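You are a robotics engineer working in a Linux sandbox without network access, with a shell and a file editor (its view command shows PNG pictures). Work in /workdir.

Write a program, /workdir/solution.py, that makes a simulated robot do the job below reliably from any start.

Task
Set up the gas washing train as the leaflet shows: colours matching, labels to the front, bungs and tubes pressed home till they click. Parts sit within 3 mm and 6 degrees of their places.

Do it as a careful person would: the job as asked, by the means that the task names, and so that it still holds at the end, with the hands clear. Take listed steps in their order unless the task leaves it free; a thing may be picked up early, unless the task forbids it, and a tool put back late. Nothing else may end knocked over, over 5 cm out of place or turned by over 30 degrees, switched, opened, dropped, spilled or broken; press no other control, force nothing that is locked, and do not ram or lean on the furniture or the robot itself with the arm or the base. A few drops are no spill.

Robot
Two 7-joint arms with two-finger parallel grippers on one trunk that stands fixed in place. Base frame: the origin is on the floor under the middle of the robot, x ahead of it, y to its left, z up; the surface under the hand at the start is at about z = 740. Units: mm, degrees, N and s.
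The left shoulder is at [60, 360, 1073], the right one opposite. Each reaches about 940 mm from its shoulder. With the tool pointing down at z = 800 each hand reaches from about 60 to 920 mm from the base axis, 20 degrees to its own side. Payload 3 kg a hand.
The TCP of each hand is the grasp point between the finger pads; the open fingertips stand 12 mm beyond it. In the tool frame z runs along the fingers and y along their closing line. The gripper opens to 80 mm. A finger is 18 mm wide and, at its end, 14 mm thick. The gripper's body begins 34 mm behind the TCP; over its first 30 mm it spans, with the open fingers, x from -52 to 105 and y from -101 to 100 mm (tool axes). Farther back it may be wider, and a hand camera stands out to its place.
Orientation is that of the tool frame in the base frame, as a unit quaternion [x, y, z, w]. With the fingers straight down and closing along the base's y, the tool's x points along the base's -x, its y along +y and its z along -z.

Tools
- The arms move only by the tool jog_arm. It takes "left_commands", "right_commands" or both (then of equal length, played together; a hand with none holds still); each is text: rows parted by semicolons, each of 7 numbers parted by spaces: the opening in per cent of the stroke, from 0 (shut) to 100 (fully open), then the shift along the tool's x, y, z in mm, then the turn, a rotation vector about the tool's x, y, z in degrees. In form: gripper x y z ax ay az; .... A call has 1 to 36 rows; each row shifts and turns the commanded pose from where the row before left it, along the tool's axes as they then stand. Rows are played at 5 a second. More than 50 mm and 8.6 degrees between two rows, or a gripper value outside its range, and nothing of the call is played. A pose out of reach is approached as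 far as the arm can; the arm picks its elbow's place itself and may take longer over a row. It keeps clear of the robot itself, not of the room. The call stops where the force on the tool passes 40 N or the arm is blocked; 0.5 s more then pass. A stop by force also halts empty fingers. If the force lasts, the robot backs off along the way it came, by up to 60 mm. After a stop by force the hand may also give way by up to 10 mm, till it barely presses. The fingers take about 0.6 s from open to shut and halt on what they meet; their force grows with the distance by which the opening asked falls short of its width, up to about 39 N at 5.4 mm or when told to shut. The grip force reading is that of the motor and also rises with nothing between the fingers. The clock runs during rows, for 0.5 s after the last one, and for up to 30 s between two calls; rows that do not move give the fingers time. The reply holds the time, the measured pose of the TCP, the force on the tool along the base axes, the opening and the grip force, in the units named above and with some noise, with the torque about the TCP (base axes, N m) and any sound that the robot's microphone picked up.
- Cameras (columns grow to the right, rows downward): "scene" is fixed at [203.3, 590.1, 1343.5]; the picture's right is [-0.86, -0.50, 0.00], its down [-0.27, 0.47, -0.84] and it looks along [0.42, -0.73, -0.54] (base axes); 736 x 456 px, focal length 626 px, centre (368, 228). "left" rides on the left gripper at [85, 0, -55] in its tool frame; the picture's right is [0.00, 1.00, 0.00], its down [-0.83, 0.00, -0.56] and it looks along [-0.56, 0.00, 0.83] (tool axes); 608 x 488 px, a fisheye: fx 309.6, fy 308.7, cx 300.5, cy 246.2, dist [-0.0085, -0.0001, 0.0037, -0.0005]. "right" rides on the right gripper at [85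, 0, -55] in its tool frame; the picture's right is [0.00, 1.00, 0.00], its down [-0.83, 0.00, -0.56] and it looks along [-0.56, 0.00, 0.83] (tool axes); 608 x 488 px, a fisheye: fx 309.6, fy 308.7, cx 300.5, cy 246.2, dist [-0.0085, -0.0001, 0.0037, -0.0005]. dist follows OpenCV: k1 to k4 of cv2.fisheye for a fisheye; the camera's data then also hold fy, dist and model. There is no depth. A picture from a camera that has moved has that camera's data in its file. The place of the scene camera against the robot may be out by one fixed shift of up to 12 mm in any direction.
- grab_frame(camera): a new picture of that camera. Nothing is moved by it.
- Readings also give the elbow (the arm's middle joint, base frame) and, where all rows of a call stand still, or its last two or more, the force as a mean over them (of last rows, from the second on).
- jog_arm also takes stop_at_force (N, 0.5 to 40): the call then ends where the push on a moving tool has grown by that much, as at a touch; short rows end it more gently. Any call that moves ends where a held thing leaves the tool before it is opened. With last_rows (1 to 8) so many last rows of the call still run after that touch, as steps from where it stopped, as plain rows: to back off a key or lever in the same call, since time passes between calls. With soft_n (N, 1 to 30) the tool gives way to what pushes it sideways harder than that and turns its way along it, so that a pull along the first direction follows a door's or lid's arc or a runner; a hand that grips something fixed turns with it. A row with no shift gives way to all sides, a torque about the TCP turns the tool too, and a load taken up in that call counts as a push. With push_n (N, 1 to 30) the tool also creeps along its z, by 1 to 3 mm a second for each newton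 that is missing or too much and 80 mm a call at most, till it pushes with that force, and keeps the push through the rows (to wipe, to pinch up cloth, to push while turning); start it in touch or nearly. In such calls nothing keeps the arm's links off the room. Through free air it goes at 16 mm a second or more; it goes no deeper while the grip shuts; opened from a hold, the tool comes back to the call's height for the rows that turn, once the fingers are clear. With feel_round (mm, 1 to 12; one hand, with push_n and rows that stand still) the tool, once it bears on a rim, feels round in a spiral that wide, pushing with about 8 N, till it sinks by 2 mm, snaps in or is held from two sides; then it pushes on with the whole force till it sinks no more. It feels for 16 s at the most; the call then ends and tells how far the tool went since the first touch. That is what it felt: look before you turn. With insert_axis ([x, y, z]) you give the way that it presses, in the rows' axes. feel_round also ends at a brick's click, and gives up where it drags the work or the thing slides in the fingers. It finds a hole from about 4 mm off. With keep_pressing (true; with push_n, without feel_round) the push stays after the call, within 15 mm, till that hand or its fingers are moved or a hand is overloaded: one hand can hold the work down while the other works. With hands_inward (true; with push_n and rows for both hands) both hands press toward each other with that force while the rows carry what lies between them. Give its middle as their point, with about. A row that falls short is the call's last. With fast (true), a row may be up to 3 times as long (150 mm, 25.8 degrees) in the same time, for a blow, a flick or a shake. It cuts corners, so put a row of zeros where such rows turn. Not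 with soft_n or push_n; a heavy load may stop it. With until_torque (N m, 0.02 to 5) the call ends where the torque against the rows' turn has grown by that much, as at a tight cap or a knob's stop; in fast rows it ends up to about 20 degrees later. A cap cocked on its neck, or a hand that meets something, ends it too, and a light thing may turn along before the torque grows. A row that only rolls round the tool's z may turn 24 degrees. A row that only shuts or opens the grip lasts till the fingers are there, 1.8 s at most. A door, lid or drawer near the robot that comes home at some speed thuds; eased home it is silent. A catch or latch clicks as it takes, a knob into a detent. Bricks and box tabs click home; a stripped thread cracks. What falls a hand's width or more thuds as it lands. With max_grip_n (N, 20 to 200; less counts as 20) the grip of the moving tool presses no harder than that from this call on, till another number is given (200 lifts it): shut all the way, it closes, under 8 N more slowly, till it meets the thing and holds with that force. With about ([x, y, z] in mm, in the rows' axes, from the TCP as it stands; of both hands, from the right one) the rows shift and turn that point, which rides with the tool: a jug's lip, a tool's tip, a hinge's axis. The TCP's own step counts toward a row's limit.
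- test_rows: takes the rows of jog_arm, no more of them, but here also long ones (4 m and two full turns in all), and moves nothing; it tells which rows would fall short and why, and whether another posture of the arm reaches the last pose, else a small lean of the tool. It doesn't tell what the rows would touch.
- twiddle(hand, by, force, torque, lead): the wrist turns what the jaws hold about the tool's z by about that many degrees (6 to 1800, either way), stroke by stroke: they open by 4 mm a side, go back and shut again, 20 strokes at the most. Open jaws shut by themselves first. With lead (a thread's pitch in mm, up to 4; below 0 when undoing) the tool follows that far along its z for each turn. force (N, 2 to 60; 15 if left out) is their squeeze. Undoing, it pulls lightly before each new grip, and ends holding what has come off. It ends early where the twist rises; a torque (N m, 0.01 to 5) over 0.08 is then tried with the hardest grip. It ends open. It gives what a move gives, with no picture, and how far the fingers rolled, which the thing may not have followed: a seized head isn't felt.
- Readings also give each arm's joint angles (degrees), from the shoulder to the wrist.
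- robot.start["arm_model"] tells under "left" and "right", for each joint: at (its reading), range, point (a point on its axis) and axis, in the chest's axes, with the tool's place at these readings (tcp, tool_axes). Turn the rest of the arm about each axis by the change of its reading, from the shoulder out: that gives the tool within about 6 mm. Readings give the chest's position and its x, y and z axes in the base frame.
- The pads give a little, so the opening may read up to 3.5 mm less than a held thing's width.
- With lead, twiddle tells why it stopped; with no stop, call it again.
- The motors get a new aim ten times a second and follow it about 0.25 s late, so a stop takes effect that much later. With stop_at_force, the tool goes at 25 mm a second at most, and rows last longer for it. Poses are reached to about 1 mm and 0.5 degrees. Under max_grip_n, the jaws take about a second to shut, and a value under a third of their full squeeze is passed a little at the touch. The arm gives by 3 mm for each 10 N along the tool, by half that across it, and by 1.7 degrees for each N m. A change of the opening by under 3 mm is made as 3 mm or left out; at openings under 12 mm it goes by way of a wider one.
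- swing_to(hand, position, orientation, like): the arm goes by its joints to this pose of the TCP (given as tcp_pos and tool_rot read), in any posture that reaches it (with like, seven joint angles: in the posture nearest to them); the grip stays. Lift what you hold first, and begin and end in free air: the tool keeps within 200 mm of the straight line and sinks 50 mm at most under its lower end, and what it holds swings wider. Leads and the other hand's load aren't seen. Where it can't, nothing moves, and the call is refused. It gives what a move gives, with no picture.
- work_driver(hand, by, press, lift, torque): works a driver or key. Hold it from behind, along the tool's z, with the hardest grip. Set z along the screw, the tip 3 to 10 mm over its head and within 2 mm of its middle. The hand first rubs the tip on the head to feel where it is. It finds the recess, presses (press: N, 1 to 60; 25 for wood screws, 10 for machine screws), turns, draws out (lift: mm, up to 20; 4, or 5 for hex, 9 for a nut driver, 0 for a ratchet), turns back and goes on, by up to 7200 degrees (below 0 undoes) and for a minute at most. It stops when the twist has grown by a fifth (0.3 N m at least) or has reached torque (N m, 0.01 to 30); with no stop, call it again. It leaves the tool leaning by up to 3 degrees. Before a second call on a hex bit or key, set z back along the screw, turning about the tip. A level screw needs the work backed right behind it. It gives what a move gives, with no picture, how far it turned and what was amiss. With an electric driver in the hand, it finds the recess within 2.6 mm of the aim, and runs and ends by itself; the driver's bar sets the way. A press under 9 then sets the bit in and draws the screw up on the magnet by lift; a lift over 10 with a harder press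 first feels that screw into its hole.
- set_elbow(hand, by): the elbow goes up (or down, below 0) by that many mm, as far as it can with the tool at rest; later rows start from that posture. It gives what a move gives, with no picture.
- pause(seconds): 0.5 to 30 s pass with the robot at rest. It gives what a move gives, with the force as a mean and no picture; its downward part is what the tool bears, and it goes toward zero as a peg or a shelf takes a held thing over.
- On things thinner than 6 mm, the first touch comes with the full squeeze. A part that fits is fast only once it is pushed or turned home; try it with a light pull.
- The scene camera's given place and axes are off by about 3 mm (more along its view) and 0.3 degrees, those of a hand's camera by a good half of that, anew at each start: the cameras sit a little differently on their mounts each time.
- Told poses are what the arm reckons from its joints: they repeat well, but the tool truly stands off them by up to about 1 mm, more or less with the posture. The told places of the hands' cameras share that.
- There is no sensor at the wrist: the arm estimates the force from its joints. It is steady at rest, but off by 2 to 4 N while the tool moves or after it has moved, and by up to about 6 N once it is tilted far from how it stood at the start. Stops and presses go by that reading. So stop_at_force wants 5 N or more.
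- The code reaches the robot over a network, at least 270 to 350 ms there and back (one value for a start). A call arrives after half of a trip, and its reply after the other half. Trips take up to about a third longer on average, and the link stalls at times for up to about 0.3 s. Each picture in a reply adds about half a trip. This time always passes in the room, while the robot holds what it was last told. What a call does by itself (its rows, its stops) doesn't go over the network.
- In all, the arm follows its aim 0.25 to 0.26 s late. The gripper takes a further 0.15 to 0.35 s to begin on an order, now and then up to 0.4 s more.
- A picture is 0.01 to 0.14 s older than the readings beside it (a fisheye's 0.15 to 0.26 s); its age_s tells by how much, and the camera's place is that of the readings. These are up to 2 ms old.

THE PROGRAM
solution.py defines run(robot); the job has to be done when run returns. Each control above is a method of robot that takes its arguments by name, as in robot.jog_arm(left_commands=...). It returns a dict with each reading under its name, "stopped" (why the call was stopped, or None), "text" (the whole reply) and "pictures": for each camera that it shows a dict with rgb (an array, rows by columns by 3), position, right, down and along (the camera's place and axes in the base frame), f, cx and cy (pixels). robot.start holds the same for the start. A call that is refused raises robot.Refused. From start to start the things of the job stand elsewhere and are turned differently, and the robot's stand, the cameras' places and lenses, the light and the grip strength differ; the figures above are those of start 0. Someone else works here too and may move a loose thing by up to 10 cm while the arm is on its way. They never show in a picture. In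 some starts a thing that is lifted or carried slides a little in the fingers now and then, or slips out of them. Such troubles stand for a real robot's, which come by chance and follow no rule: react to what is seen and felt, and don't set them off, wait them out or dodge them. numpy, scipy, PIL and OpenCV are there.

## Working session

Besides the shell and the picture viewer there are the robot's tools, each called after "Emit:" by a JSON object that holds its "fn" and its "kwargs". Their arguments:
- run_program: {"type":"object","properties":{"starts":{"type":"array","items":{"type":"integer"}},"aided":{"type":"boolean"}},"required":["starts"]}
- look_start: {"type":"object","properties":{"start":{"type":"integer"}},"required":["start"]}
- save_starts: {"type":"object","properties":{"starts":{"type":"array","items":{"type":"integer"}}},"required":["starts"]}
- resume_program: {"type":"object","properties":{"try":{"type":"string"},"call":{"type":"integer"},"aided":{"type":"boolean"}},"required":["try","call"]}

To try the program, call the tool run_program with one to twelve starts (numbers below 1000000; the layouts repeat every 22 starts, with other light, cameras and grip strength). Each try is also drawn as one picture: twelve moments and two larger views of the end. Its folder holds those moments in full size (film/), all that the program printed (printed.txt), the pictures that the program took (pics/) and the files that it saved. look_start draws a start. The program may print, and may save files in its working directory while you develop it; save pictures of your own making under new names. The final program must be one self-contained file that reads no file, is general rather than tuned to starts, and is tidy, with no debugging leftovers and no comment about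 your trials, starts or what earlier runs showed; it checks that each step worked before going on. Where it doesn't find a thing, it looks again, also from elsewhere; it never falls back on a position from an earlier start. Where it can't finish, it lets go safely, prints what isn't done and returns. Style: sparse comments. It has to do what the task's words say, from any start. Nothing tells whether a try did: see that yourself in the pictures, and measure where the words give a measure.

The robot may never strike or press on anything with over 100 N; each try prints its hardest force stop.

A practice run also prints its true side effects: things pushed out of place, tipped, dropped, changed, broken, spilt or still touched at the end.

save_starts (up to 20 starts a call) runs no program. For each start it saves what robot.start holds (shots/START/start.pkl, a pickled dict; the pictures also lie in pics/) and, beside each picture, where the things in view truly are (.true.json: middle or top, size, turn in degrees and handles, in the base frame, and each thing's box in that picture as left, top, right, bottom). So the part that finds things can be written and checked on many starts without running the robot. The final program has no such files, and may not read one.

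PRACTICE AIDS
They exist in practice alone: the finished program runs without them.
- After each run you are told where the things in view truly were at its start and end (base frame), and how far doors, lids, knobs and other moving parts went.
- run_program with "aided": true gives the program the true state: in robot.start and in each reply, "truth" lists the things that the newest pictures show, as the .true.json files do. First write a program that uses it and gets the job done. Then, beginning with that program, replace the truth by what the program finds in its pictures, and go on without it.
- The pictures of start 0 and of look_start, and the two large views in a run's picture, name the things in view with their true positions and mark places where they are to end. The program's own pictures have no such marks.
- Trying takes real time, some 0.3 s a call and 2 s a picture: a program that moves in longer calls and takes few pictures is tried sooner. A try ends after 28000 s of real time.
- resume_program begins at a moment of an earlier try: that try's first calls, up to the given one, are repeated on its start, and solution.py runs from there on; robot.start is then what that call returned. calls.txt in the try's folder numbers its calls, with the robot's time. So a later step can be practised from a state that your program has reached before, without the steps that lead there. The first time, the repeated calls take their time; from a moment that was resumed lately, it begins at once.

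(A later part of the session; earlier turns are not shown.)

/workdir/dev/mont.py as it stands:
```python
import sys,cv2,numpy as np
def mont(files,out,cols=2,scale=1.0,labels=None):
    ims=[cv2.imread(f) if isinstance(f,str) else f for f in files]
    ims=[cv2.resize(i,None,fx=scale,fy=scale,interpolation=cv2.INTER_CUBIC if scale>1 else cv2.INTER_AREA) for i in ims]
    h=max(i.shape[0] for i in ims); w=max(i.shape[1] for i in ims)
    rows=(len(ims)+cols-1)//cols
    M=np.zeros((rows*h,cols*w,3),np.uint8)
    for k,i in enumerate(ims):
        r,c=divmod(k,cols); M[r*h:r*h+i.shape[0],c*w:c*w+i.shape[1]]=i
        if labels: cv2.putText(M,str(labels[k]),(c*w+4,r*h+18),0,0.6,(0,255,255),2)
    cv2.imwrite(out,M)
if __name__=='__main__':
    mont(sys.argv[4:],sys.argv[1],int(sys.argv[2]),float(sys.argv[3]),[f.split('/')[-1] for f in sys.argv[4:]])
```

View /workdir/view/a.png

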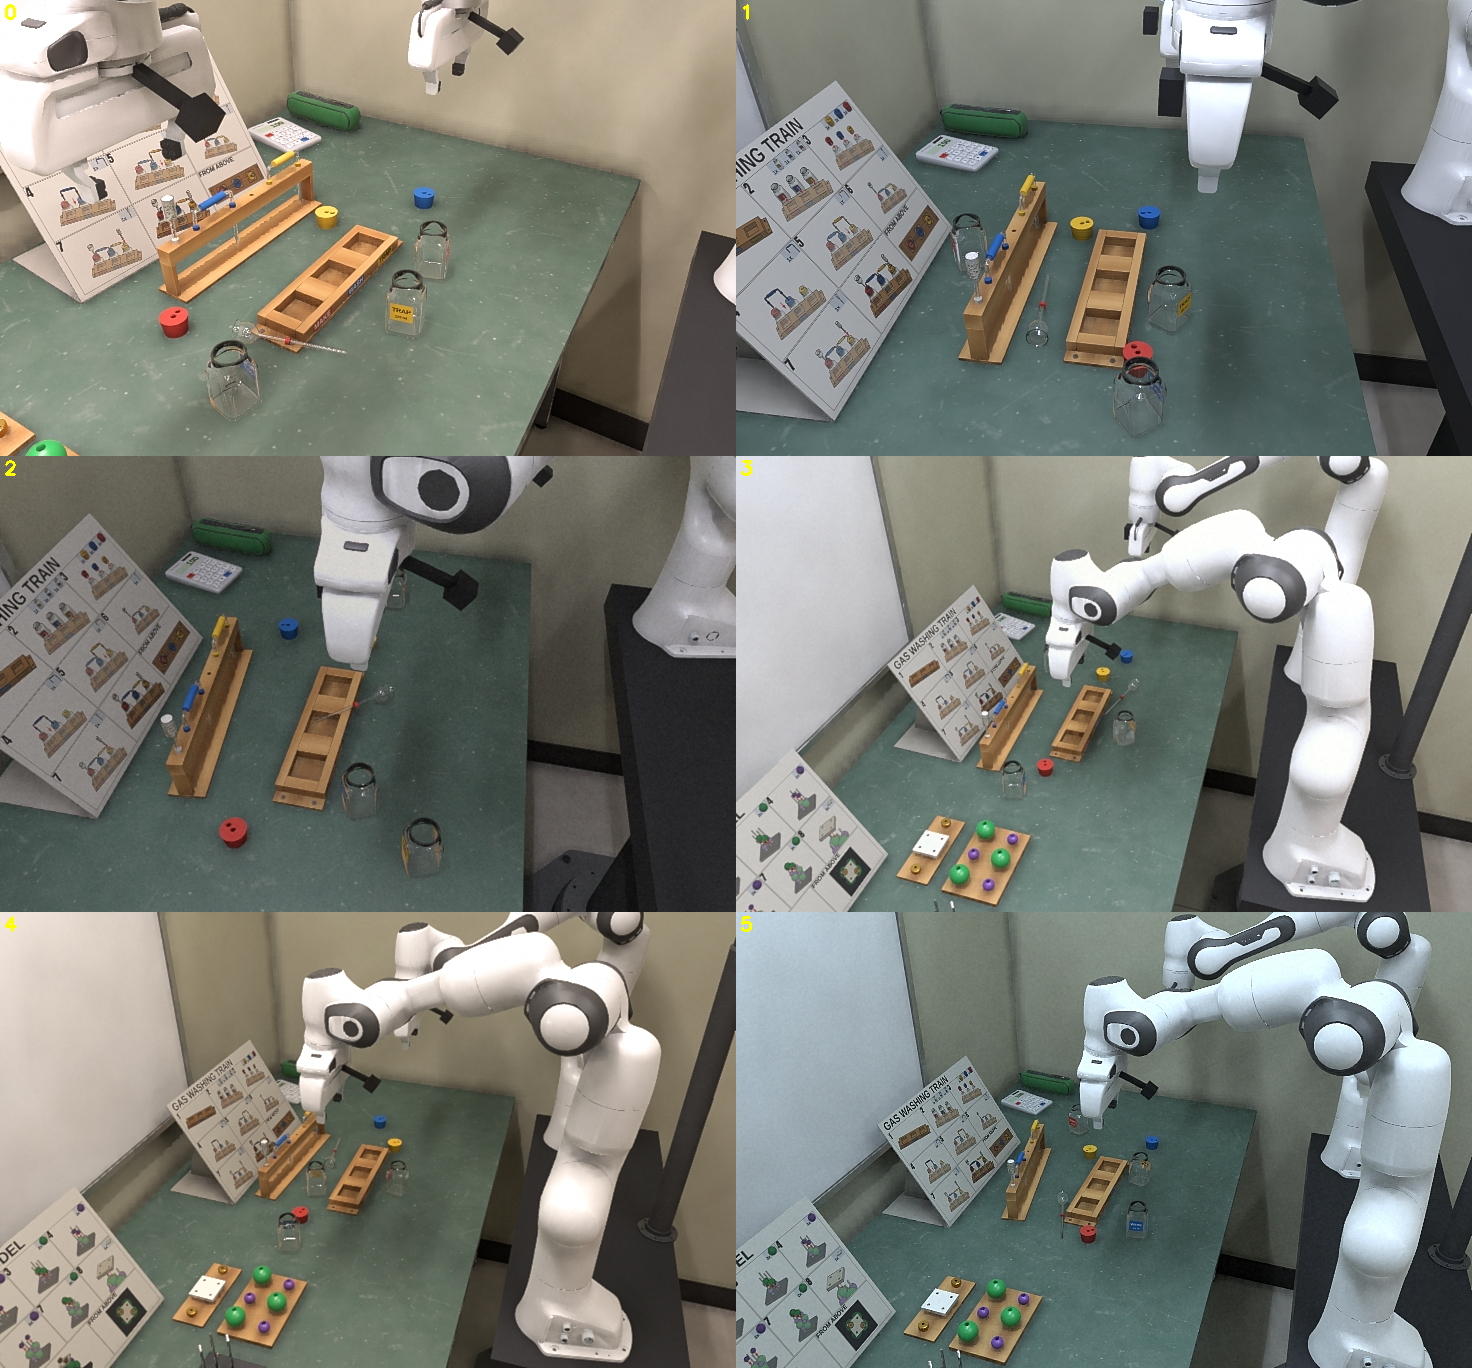

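View /workdir/view/b.png

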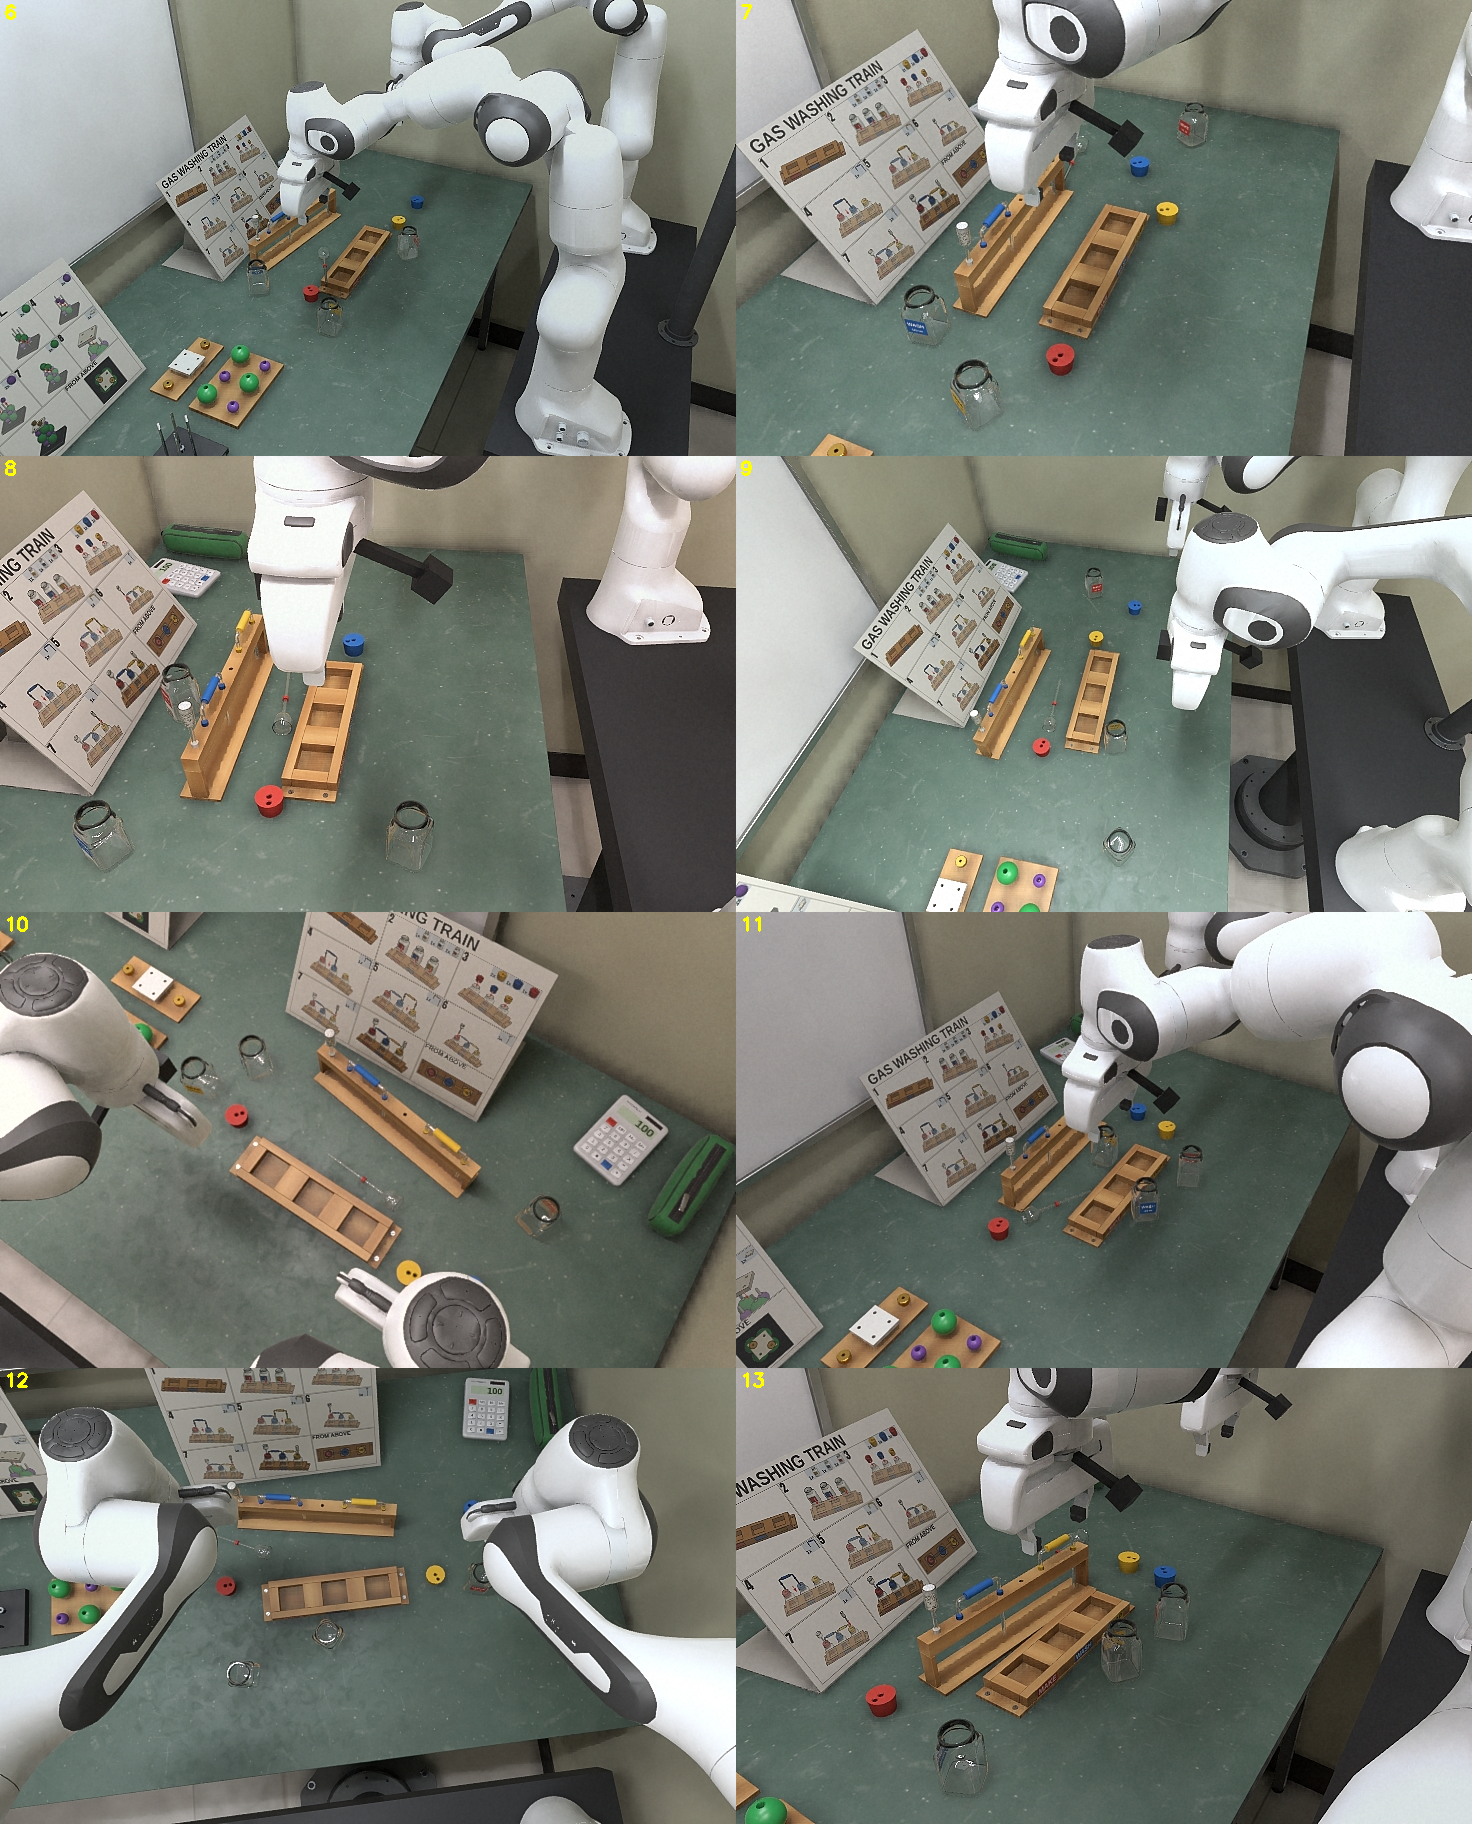

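View /workdir/view/c.png

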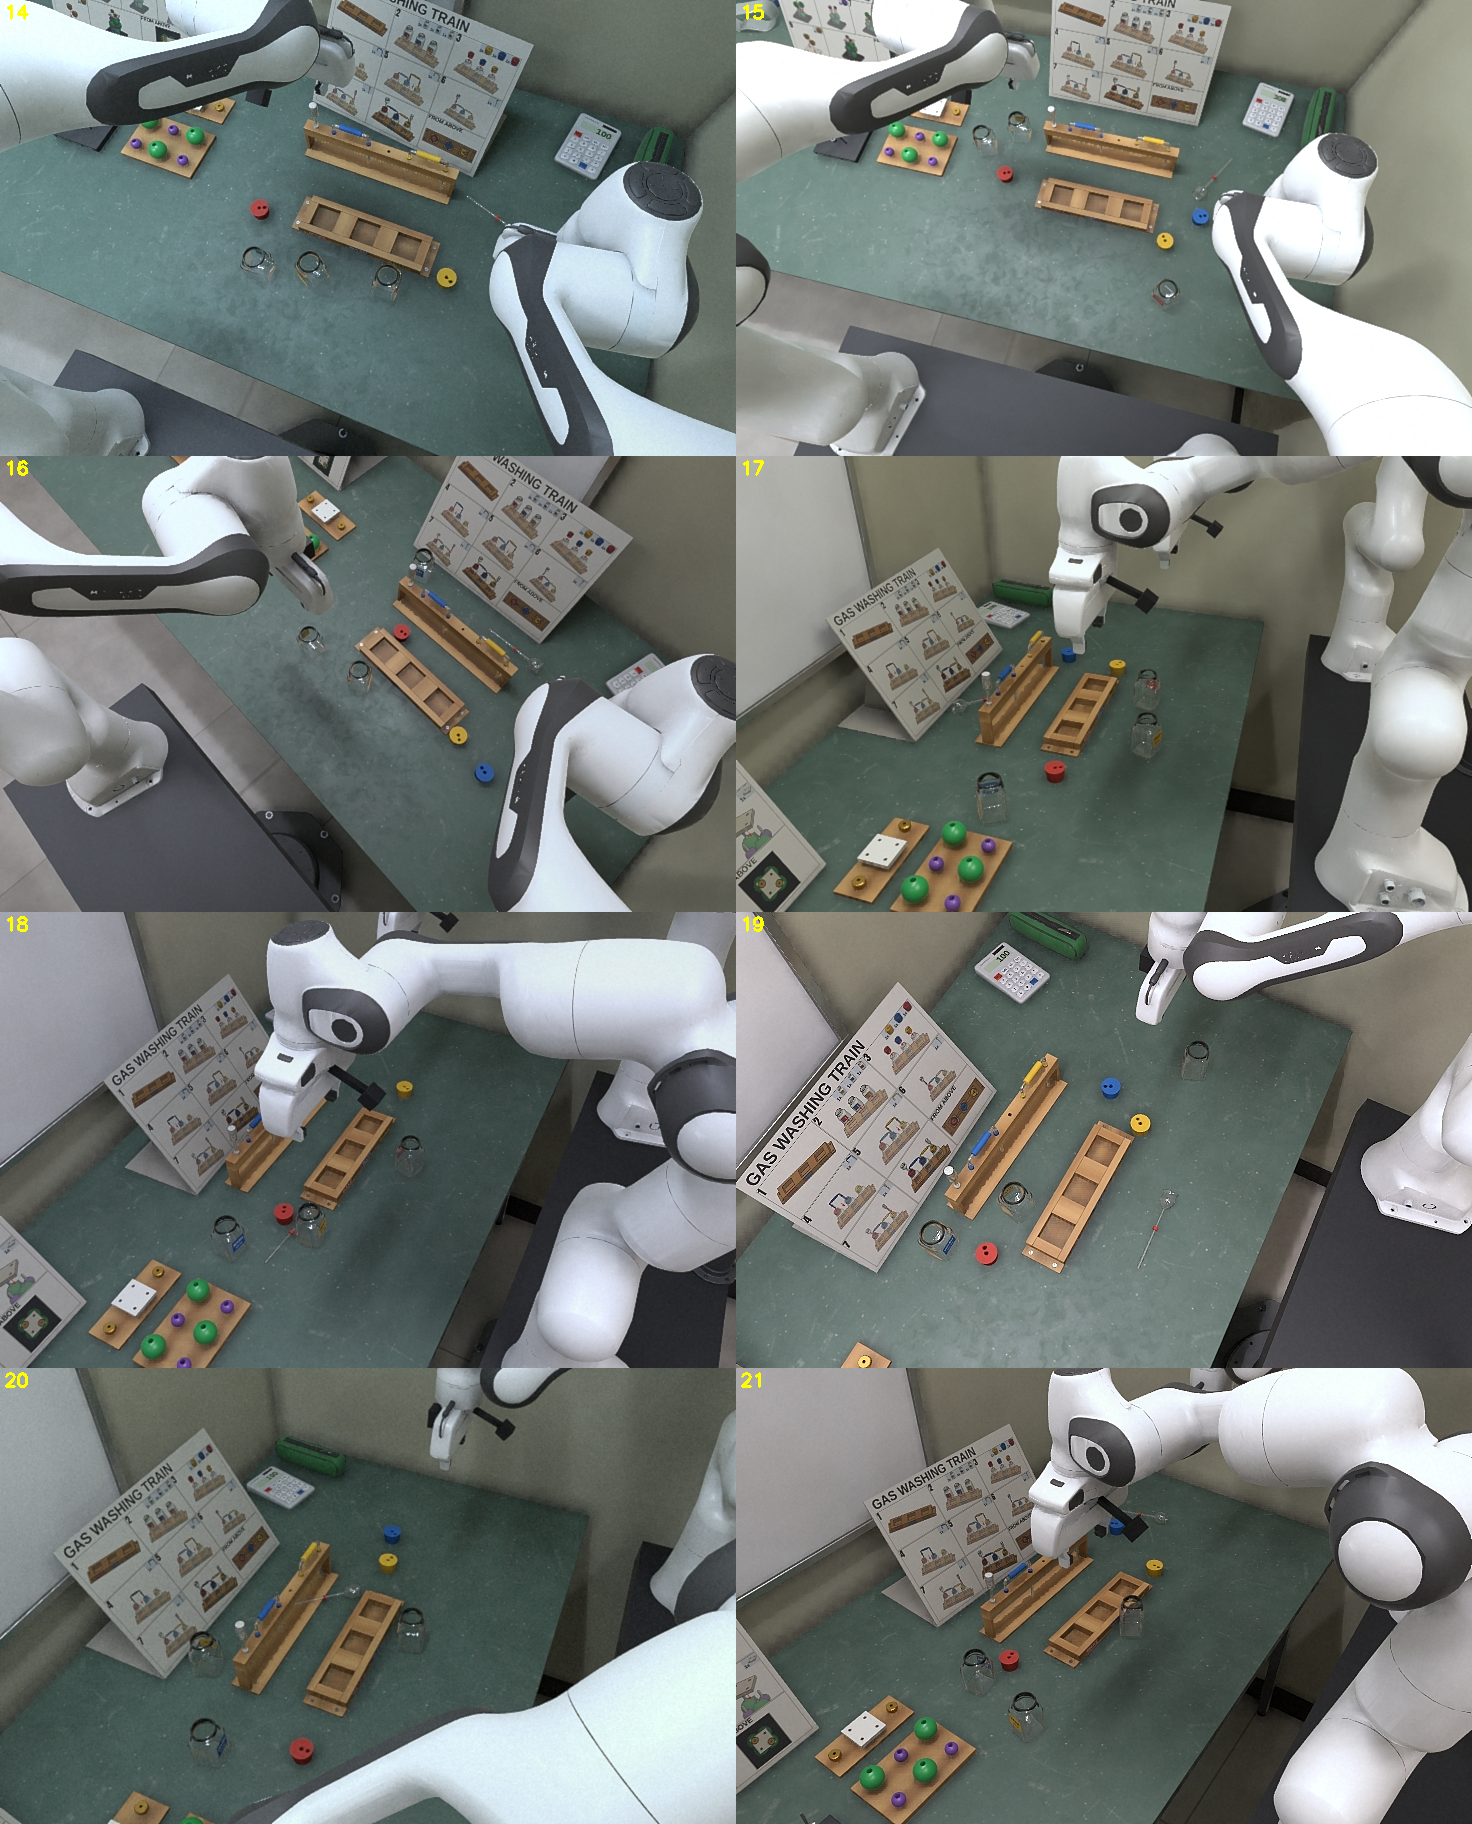

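```bash
cd /workdir; cat > dev/lib0.py <<'E'
import numpy as np, cv2, pickle, json
from scipy.spatial.transform import Rotation as Rot
DOWN=np.diag([-1.,1.,-1.])
def Rz(a): return Rot.from_euler('z',a,degrees=True).as_matrix()
def Ry(a): return Rot.from_euler('y',a,degrees=True).as_matrix()
def Rx(a): return Rot.from_euler('x',a,degrees=True).as_matrix()
class B:
    def __init__(s,robot):
        s.r=robot; s.last=robot.start; s.grip={'left':100.,'right':100.}; s.n=0
    def pose(s,h):
        return np.array(s.last[h+'_tcp_pos'],float),Rot.from_quat(s.last[h+'_tool_rot']).as_matrix()
    def rows(s,h,p1,R1,step=40,ang=8,p0=None,R0=None):
        if p0 is None: p0,R0=s.pose(h)
        p1=np.array(p1,float)
        rv=Rot.from_matrix(R0.T@R1).as_rotvec()
        n=max(1,int(np.ceil(max(np.linalg.norm(p1-p0)/step,np.degrees(np.linalg.norm(rv))/ang))))
        out=[];R=R0
        for i in range(n):
            d=R.T@((p1-p0)/n)
            out.append([s.grip[h],*d,*np.degrees(rv/n)])
            R=R@Rot.from_rotvec(rv/n).as_matrix()
        return out
    def jog(s,h,rows,**kw):
        for i in range(0,len(rows),36):
            t=';'.join(' '.join('%.3f'%v for v in r) for r in rows[i:i+36])
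            s.last=s.r.jog_arm(**{h+'_commands':t},**kw)
        return s.last
    def move(s,h,p,R,step=40,ang=8,**kw):
        s.jog(h,s.rows(h,p,R,step,ang),**kw)
        q,Q=s.pose(h)
        print('move',h,np.round(p,1),'err',np.round(q-p,1),'ang %.2f'%np.degrees(Rot.from_matrix(Q.T@R).magnitude()),'stop',s.last['stopped'],'F',s.last[h+'_contact_force'],'J',s.last[h+'_joint angles'],'t',s.last['clock'])
    def set_grip(s,h,g,**kw):
        s.grip[h]=g
        s.jog(h,[[g,0,0,0,0,0,0]]*3,**kw)
        print('grip',h,g,s.last[h+'_width'],s.last[h+'_gripper_force'])
    def shot(s,c):
        r=s.r.grab_frame(camera=c); s.n+=1
        return r['pictures'][c]
    def aim(s,h,target,dist,yaw,pitch,**kw):
        # camera at dist from target; pitch = angle of view direction from straight down, toward yaw
        R=Rz(yaw)@Ry(-(pitch-34.1))@DOWN
        along=R@np.array([-0.5618,0,0.8272])
        cam=np.array(target)-dist*along
        s.move(h,cam-R@np.array([85,0,-55.]),R,**kw)
E
cat > dev/e1.py <<'E'
def run(robot):
    b=B(robot)
    print(robot.start['text'])
    b.move('right',[500,-350,1050],DOWN)
    print(b.last['text']); print(b.last.keys(), b.last.get('pictures',{}).keys())
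    c=np.array([958,88,873.])
    b.aim('left',c+[0,0,20],330,0,55); r=robot.grab_frame(camera='left'); print(r['text']); print(r.keys())
    for dz,dx in ((70,40),(0,0),(-60,-35)):
        for dy in (130,0,-130):
            b.aim('left',c+[dx,dy,dz],190,0,50); b.shot('left')
    b.shot('scene')
E
cat dev/lib0.py dev/e1.py > solution.py
```

```text
(no output)
```

Emit:
{"fn": "run_program", "kwargs": {"starts": [12], "aided": true}}

```text
start 12: the program ran to its end; ended at 24 s after 22 calls; force stops 0; side effects: none; picture: runs/004_start12/film.png
truly, at the start (base frame, mm): generator bottle middle [575.0, -290.0, 782.0], turned -107.0 degrees; wash bottle middle [438.0, 206.0, 782.0], turned 82.0 degrees; trap bottle middle [496.0, 32.0, 782.0], turned 52.0 degrees; red bung middle [626.0, 234.0, 753.0], turned -85.0 degrees; blue bung middle [730.0, -306.0, 753.0], turned 35.0 degrees; yellow bung middle [596.0, -203.0, 753.0], turned -156.0 degrees; blue link tube middle [768.0, 96.0, 805.0], turned -100.0 degrees; yellow link tube middle [737.0, -71.0, 805.0], turned -100.0 degrees; thistle funnel middle [724.0, 210.0, 749.0], turned -9.0 degrees; drying tube middle [782.0, 175.0, 848.0], turned -100.0 degrees; tubing rack middle [756.0, 32.0, 783.0], turned -100.0 degrees; chloride ball middle [661.0, 450.0, 772.0], turned -90.0 degrees; sodium ball middle [599.0, 450.0, 763.0], turned -90.0 degrees; thumb nut middle [760.0, 446.0, 755.0], turned 90.0 degrees; leaflet middle [958.0, 88.0, 873.0], turned -89.0 degrees; chloride ball middle [599.0, 510.0, 772.0], turned -90.0 degrees
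truly, at the end (base frame, mm): generator bottle middle [575.0, -290.0, 782.0], turned -107.0 degrees; wash bottle middle [438.0, 206.0, 782.0], turned 82.0 degrees; trap bottle middle [496.0, 32.0, 782.0], turned 52.0 degrees; red bung middle [626.0, 234.0, 753.0], turned -85.0 degrees; blue bung middle [730.0, -306.0, 753.0], turned 35.0 degrees; yellow bung middle [596.0, -203.0, 753.0], turned -156.0 degrees; blue link tube middle [768.0, 96.0, 805.0], turned -100.0 degrees; yellow link tube middle [737.0, -71.0, 805.0], turned -100.0 degrees; thistle funnel middle [724.0, 210.0, 749.0], turned -9.0 degrees; drying tube middle [782.0, 175.0, 848.0], turned -100.0 degrees; leaflet middle [958.0, 88.0, 873.0], turned -89.0 degrees; tubing rack middle [756.0, 32.0, 783.0], turned -100.0 degrees; thumb nut middle [760.0, 446.0, 755.0], turned 90.0 degrees; chloride ball middle [661.0, 450.0, 772.0], turned -90.0 degrees
s: [8.9, 11.1, 4.3, 108.1, -1.0, 60.8, 13.7]
left_elbow: [199.0, 332.1, 1367.1]
right_tcp_pos: [500.7, -349.4, 1049.9]
right_tool_rot: [0.0, 1.0, 0.0, 0.0]
right_contact_force: [0.1, 0.6, -1.1]
right_ft_torque: [-0.37, -0.24, 0.13]
right_width: 80.0
right_gripper_force: 0.0
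right_joint angles: [2.9, -16.9, -1.5, 140.3, -0.5, 56.6, 1.7]
right_elbow: [47.0, -363.0, 1399.0]
right joints allow a turn about the tool's z of: [120.0, -220.0]
chest position: [0.1, 0.1, 1072.9]
chest axes: [[1.0, 0.0, 0.0001], [0.0, 1.0, 0.0], [-0.0001, 0.0, 1.0]]
dict_keys(['stopped', 'text', 'clock', 'left_tcp_pos', 'left_tool_rot', 'left_contact_force', 'left_ft_torque', 'left_width', 'left_gripper_force', 'left_joint angles', 'left_elbow', 'right_tcp_pos', 'right_tool_rot', 'right_contact_force', 'right_ft_torque', 'right_width', 'right_gripper_force', 'right_joint angles', 'right_elbow', "right joints allow a turn about the tool's z of", 'chest position', 'chest axes', 'truth', 'pictures']) dict_keys([])
move left [ 786.5   88.  1060.8] err [ 0.2 -0.2  0.5] ang 0.32 stop None F [0.4, -0.3, -0.7] J [19.0, 32.3, 3.7, 79.9, -12.6, 49.3, 28.4] t 4.1
taken
dict_keys(['stopped', 'text', 'taken', 'truth', 'pictures'])
move left [ 949.1  218.  1035.3] err [-59.  -46.9   8.7] ang 2.16 stop None F [0.0, 0.7, -0.4] J [12.4, 62.1, 4.0, 30.3, -8.3, 70.2, 15.2] t 7.3
move left [ 949.1   88.  1035.3] err [-59.  82.   9.] ang 2.16 stop None F [-0.3, 0.7, -1.9] J [12.5, 62.1, 4.0, 30.4, -8.3, 70.1, 15.3] t 9.6
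move left [ 949.1  -42.  1035.3] err [-59.4 209.9   9. ] ang 2.16 stop None F [0.0, 0.8, -1.3] J [13.2, 63.3, 2.4, 28.0, -6.8, 71.2, 15.1] t 11.2
move left [909.1 218.  965.3] err [ -6.9 -10.7  16.3] ang 0.50 stop None F [1.3, 0.6, -2.2] J [10.3, 70.0, 2.2, 24.4, -5.4, 69.6, 12.2] t 13.2
move left [909.1  88.  965.3] err [ -8.  109.6  15.4] ang 0.60 stop None F [-0.5, 0.3, -0.5] J [11.0, 69.5, 2.1, 25.6, -5.5, 68.9, 13.0] t 14.7
move left [909.1 -42.  965.3] err [ -9.2 235.4  15.3] ang 0.60 stop None F [0.4, -1.0, -1.2] J [11.4, 69.5, 2.0, 25.6, -5.6, 69.0, 13.3] t 16.3
move left [874.1 218.  905.3] err [0.2 0.5 0.5] ang 0.23 stop None F [-1.0, 0.1, -0.9] J [12.3, 55.5, -3.3, 61.7, -0.2, 47.3, 11.0] t 18.6
move left [874.1  88.  905.3] err [-1.2 -0.1 -1.2] ang 0.35 stop None F [0.3, 0.2, -0.8] J [20.9, 73.3, -4.7, 29.5, -1.0, 62.4, 20.1] t 21.2
move left [874.1 -42.  905.3] err [ -1.8 127.7  -0.3] ang 0.46 stop None F [0.7, -0.5, -0.4] J [21.2, 72.9, -5.1, 30.2, -0.5, 62.1, 20.2] t 22.8
```

```bash
cd /workdir; ls runs/004_start12 runs/004_start12/pics; cat runs/004_start12/calls.txt | cut -c1-200
```

```text
runs/004_start12:
calls.txt
film
film.png
pics
printed.txt
solution.py

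runs/004_start12/pics:
000_left.json
000_left.png
000_right.json
000_right.png
000_scene.json
000_scene.png
003_left.json
003_left.png
006_left.json
006_left.png
008_left.json
008_left.png
010_left.json
010_left.png
013_left.json
013_left.png
015_left.json
015_left.png
017_left.json
017_left.png
020_left.json
020_left.png
022_left.json
022_left.png
024_left.json
024_left.png
025_scene.json
025_scene.png
1 2.1 s jog_arm
2 4.1 s jog_arm
3 4.4 s grab_frame
4 7.3 s jog_arm
5 7.6 s grab_frame
6 9.6 s jog_arm
7 9.9 s grab_frame
8 11.2 s jog_arm
9 11.5 s grab_frame
10 13.2 s jog_arm
11 13.5 s grab_frame
12 14.7 s jog_arm
13 15.1 s grab_frame
14 16.3 s jog_arm
15 16.6 s grab_frame
16 18.6 s jog_arm
17 18.9 s grab_frame
18 21.2 s jog_arm
19 21.5 s grab_frame
20 22.8 s jog_arm
21 23.1 s grab_frame
22 23.6 s grab_frame
```

```bash
cd /workdir; cat > dev/cam.py <<'E'
import numpy as np, cv2, json
def load(f):
    c=json.load(open(f.replace('.png','.json')))
    c={k:(np.array(v,float) if isinstance(v,list) else v) for k,v in c.items()}
    c['rgb']=cv2.imread(f)[:,:,::-1].copy()
    return c
def project(c,P):
    d=np.asarray(P,float)-c['position']
    x,y,z=d@c['right'],d@c['down'],d@c['along']
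    if c.get('model')=='fisheye':
        r=np.hypot(x,y)+1e-9; t=np.arctan2(r,z); k=c['dist']
        td=t*(1+k[0]*t**2+k[1]*t**4+k[2]*t**6+k[3]*t**8)
        return np.stack([c['cx']+c['f']*td*x/r,c['cy']+c['fy']*td*y/r],-1)
    return np.stack([c['cx']+c['f']*x/z,c['cy']+c.get('fy',c['f'])*y/z],-1)
def plane(c,o,u,v,w,h,s):
    a=(np.arange(int(w*s))+.5)/s-w/2; b=(np.arange(int(h*s))+.5)/s-h/2
    P=np.array(o,float)+a[None,:,None]*np.array(u,float)+b[:,None,None]*np.array(v,float)
    m=project(c,P).astype(np.float32)
    return cv2.remap(c['rgb'],m[...,0],m[...,1],cv2.INTER_CUBIC)
def save(f,rgb): cv2.imwrite(f,rgb[:,:,::-1])
E
python3 -c "
import sys; sys.path.insert(0,'dev')
from cam import *
from mont import mont
v=np.array([-0.5,0,-0.866])
c=load('runs/004_start12/pics/003_left.png')
save('view/a.png',plane(c,[950,88,873],[0,-1,0],v,460,340,2.5))
mont([f'runs/004_start12/pics/{n}_left.png' for n in ['006','013','020','022']],'view/b.png',2,1.2)
"
```

```text
(no output)
```

View /workdir/view/a.png

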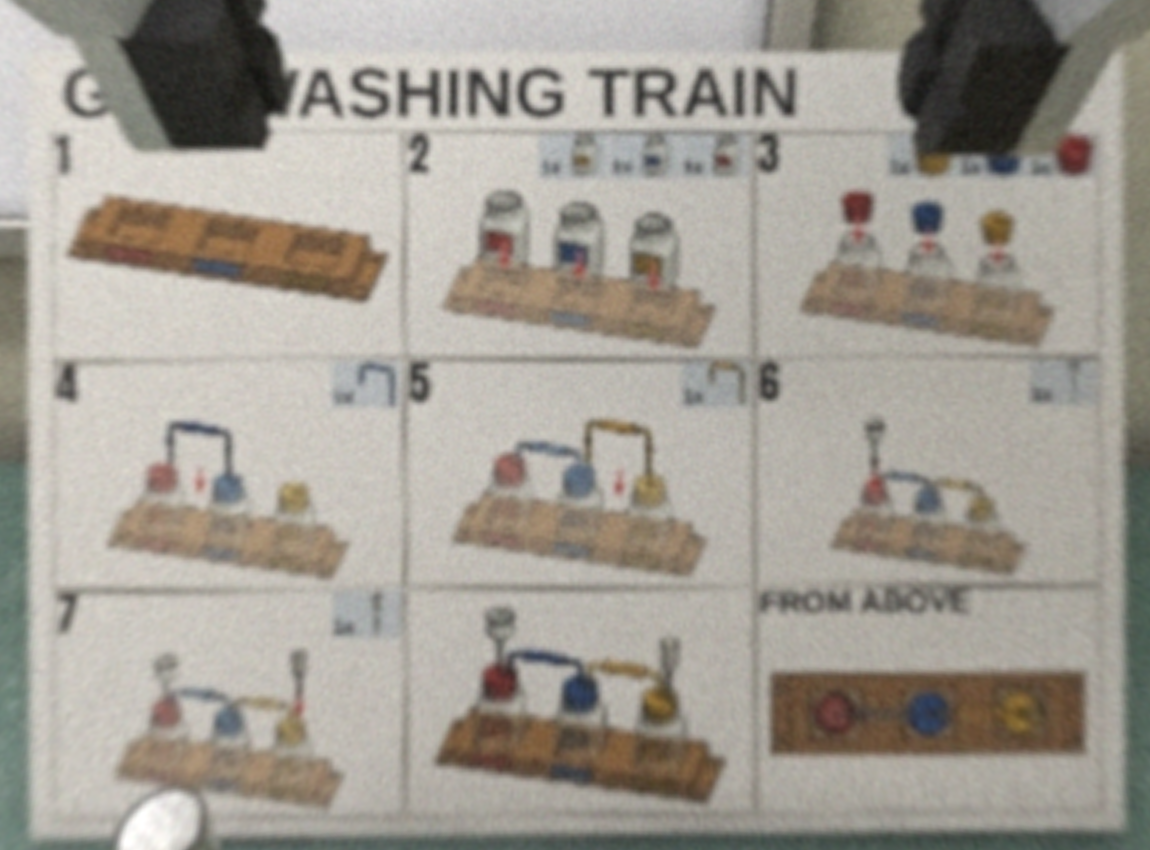

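View /workdir/view/b.png

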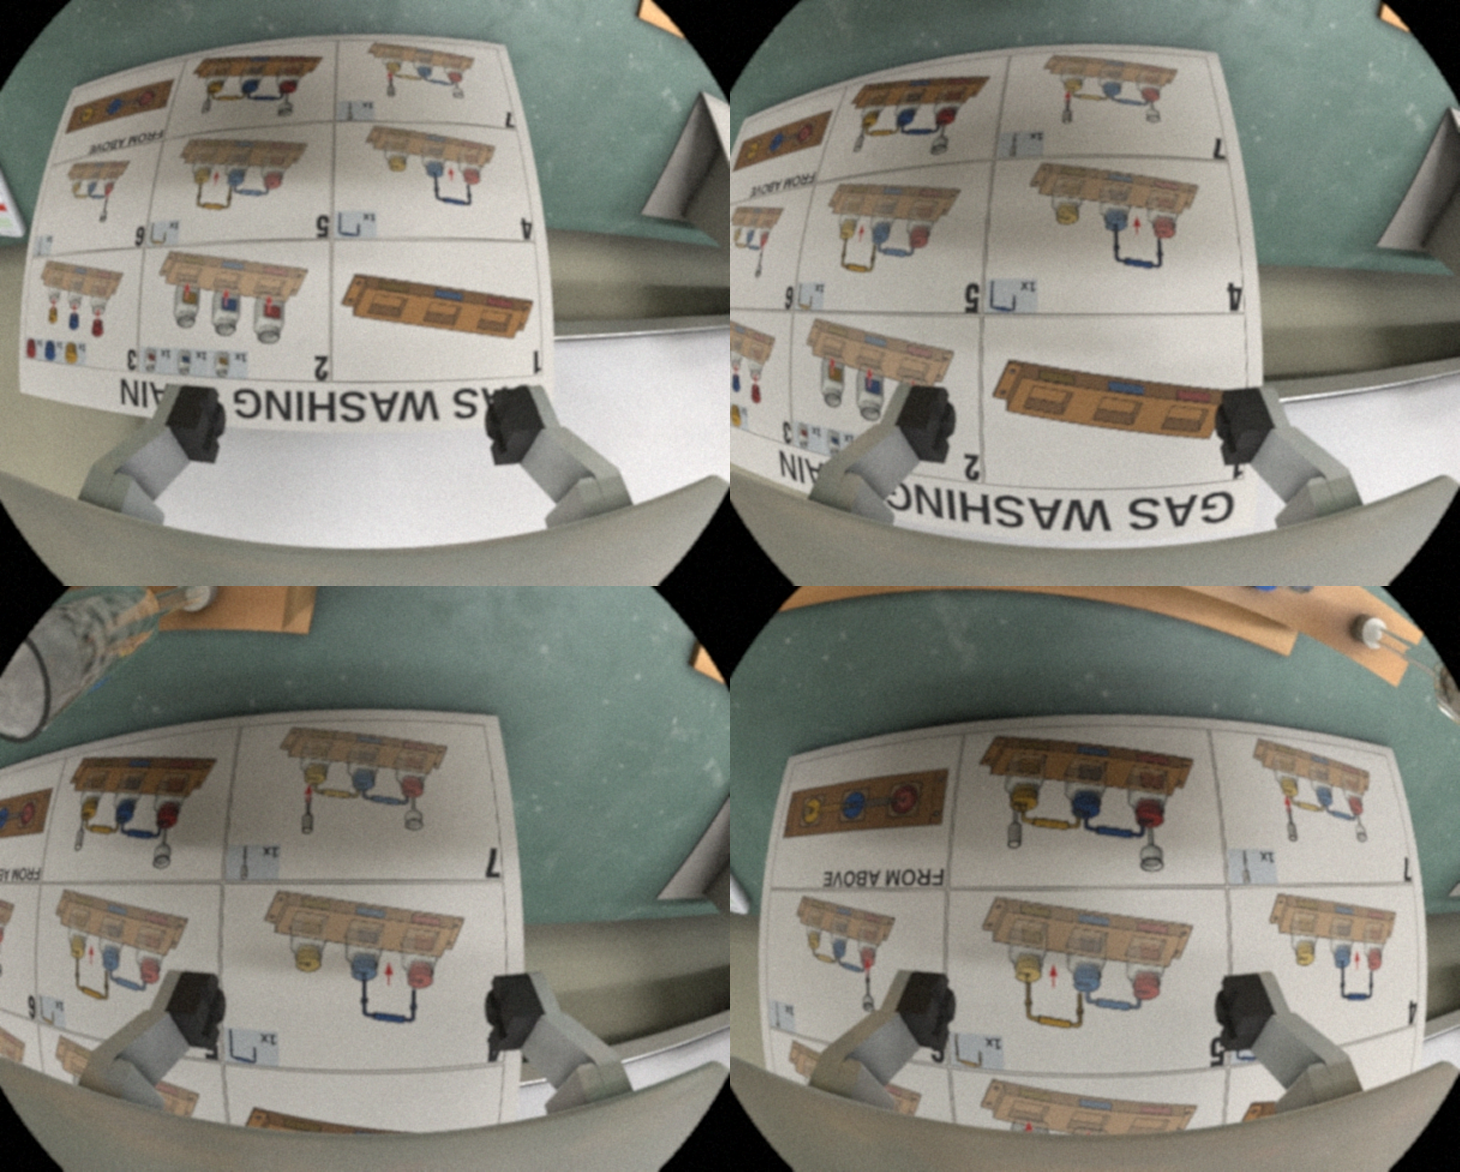

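View /workdir/runs/004_start12/film.png

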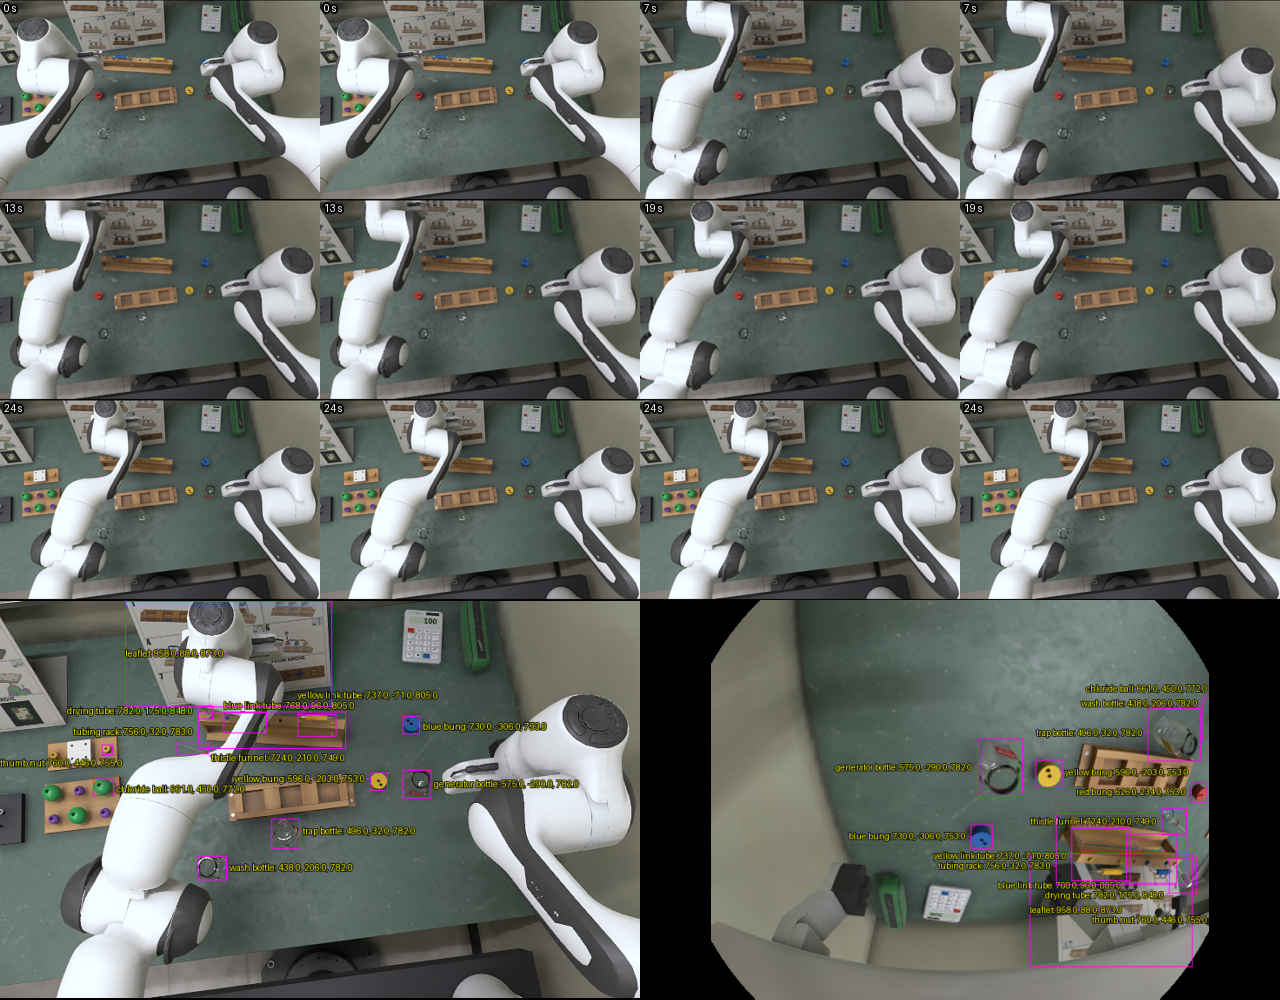

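```bash
cd /workdir; ls runs/004_start12/film; python3 -c "
import sys; sys.path.insert(0,'dev')
from cam import *
from mont import mont
v=np.array([-0.5,0,-0.866])
c=load('runs/004_start12/pics/022_left.png')
a=plane(c,[925,80,825],[0,-1,0],v,300,200,4.5)
save('view/a.png',a)
"
```

```text
00_0s.png
01_0s.png
02_7s.png
03_7s.png
04_13s.png
05_13s.png
06_19s.png
07_19s.png
08_24s.png
09_24s.png
10_24s.png
11_24s.png
```

View /workdir/view/a.png

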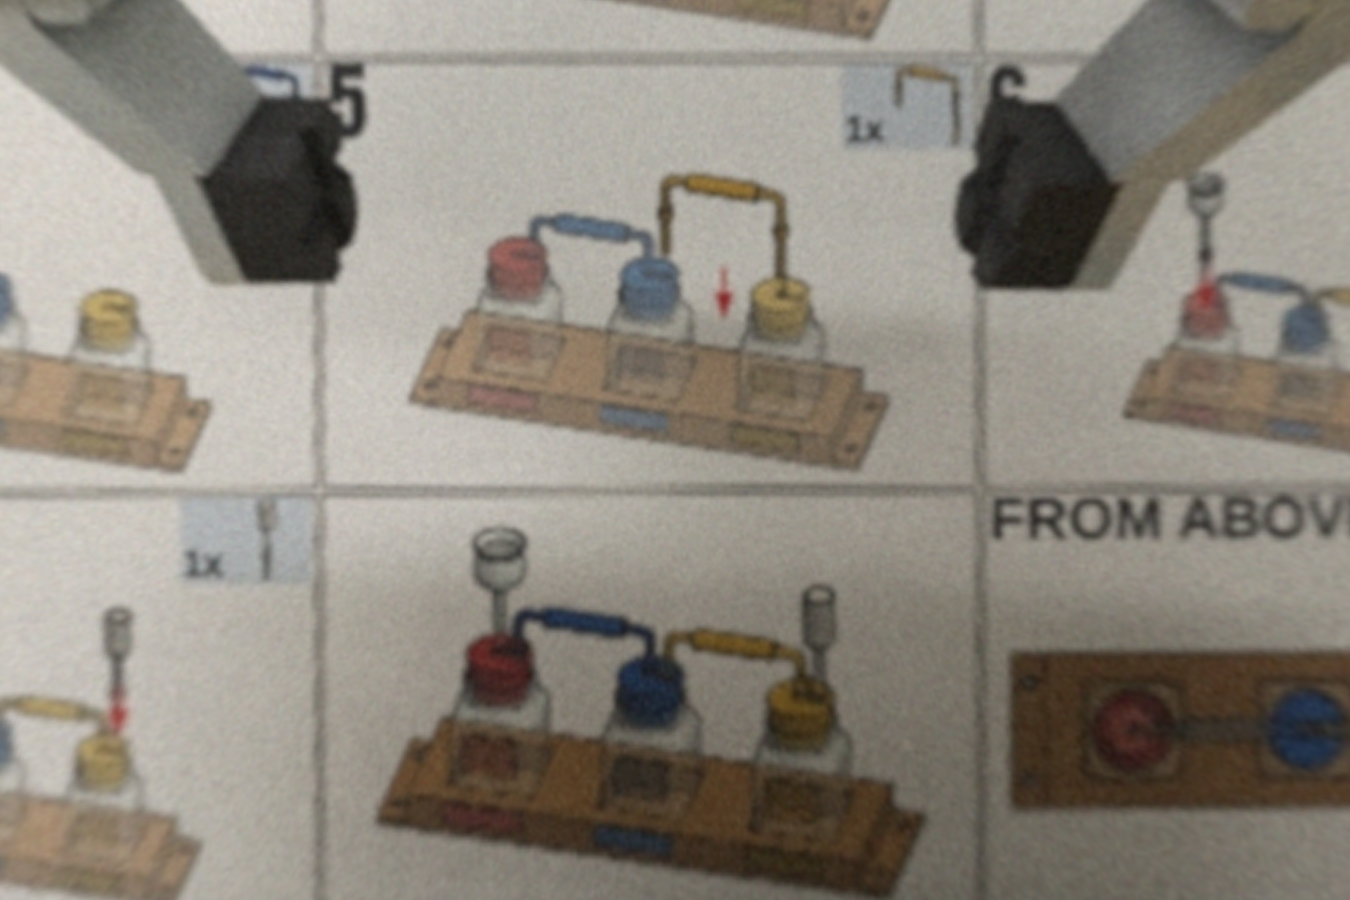

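```bash
cd /workdir; cat > dev/e2.py <<'E'
def run(robot):
    b=B(robot)
    def look(h,t,d,yaw,pitch,tag):
        b.aim(h,t,d,yaw,pitch); r=robot.grab_frame(camera=h); 
        p=r['pictures'][h]; pickle.dump(p,open(tag+'.pkl','wb'))
    look('right',[730,-306,766],140,0,20,'blue_top')
    look('right',[730,-306,753],150,0,50,'blue_side')
    b.move('right',[620,-250,950],DOWN)
    look('right',[596,-203,766],150,0,20,'yellow_top')
    look('right',[575,-290,824],140,0,20,'gen_top')
    look('right',[575,-290,790],180,-17,60,'gen_side')
    b.move('right',[620,-200,980],DOWN)
    look('right',[575,-70,760],190,0,20,'tray_r')
    look('right',[737,-71,830],190,-10,30,'ylink_top')
    look('right',[737,-71,810],190,-10,70,'ylink_side')
    b.move('right',[620,-200,1000],DOWN)
    b.move('right',[500,-400,1050],DOWN)
    look('left',[626,234,766],140,0,20,'red_top')
    b.move('left',[650,234,980],DOWN)
    look('left',[724,210,750],230,0,20,'funnel_top')
    look('left',[775,140,830],200,-10,70,'blink_side')
    look('left',[775,140,850],190,-10,30,'blink_top')
    b.move('left',[650,134,980],DOWN)
    look('left',[585,60,760],190,0,20,'tray_l')
    look('left',[585,10,760],300,0,20,'tray_all')
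    look('left',[438,206,824],140,0,20,'wash_top')
    look('left',[438,206,790],180,-8,60,'wash_side')
    b.move('left',[450,134,980],DOWN)
    look('left',[560,20,770],280,0,55,'tray_front')
E
cat dev/lib0.py dev/e2.py > solution.py
```

```text
(no output)
```

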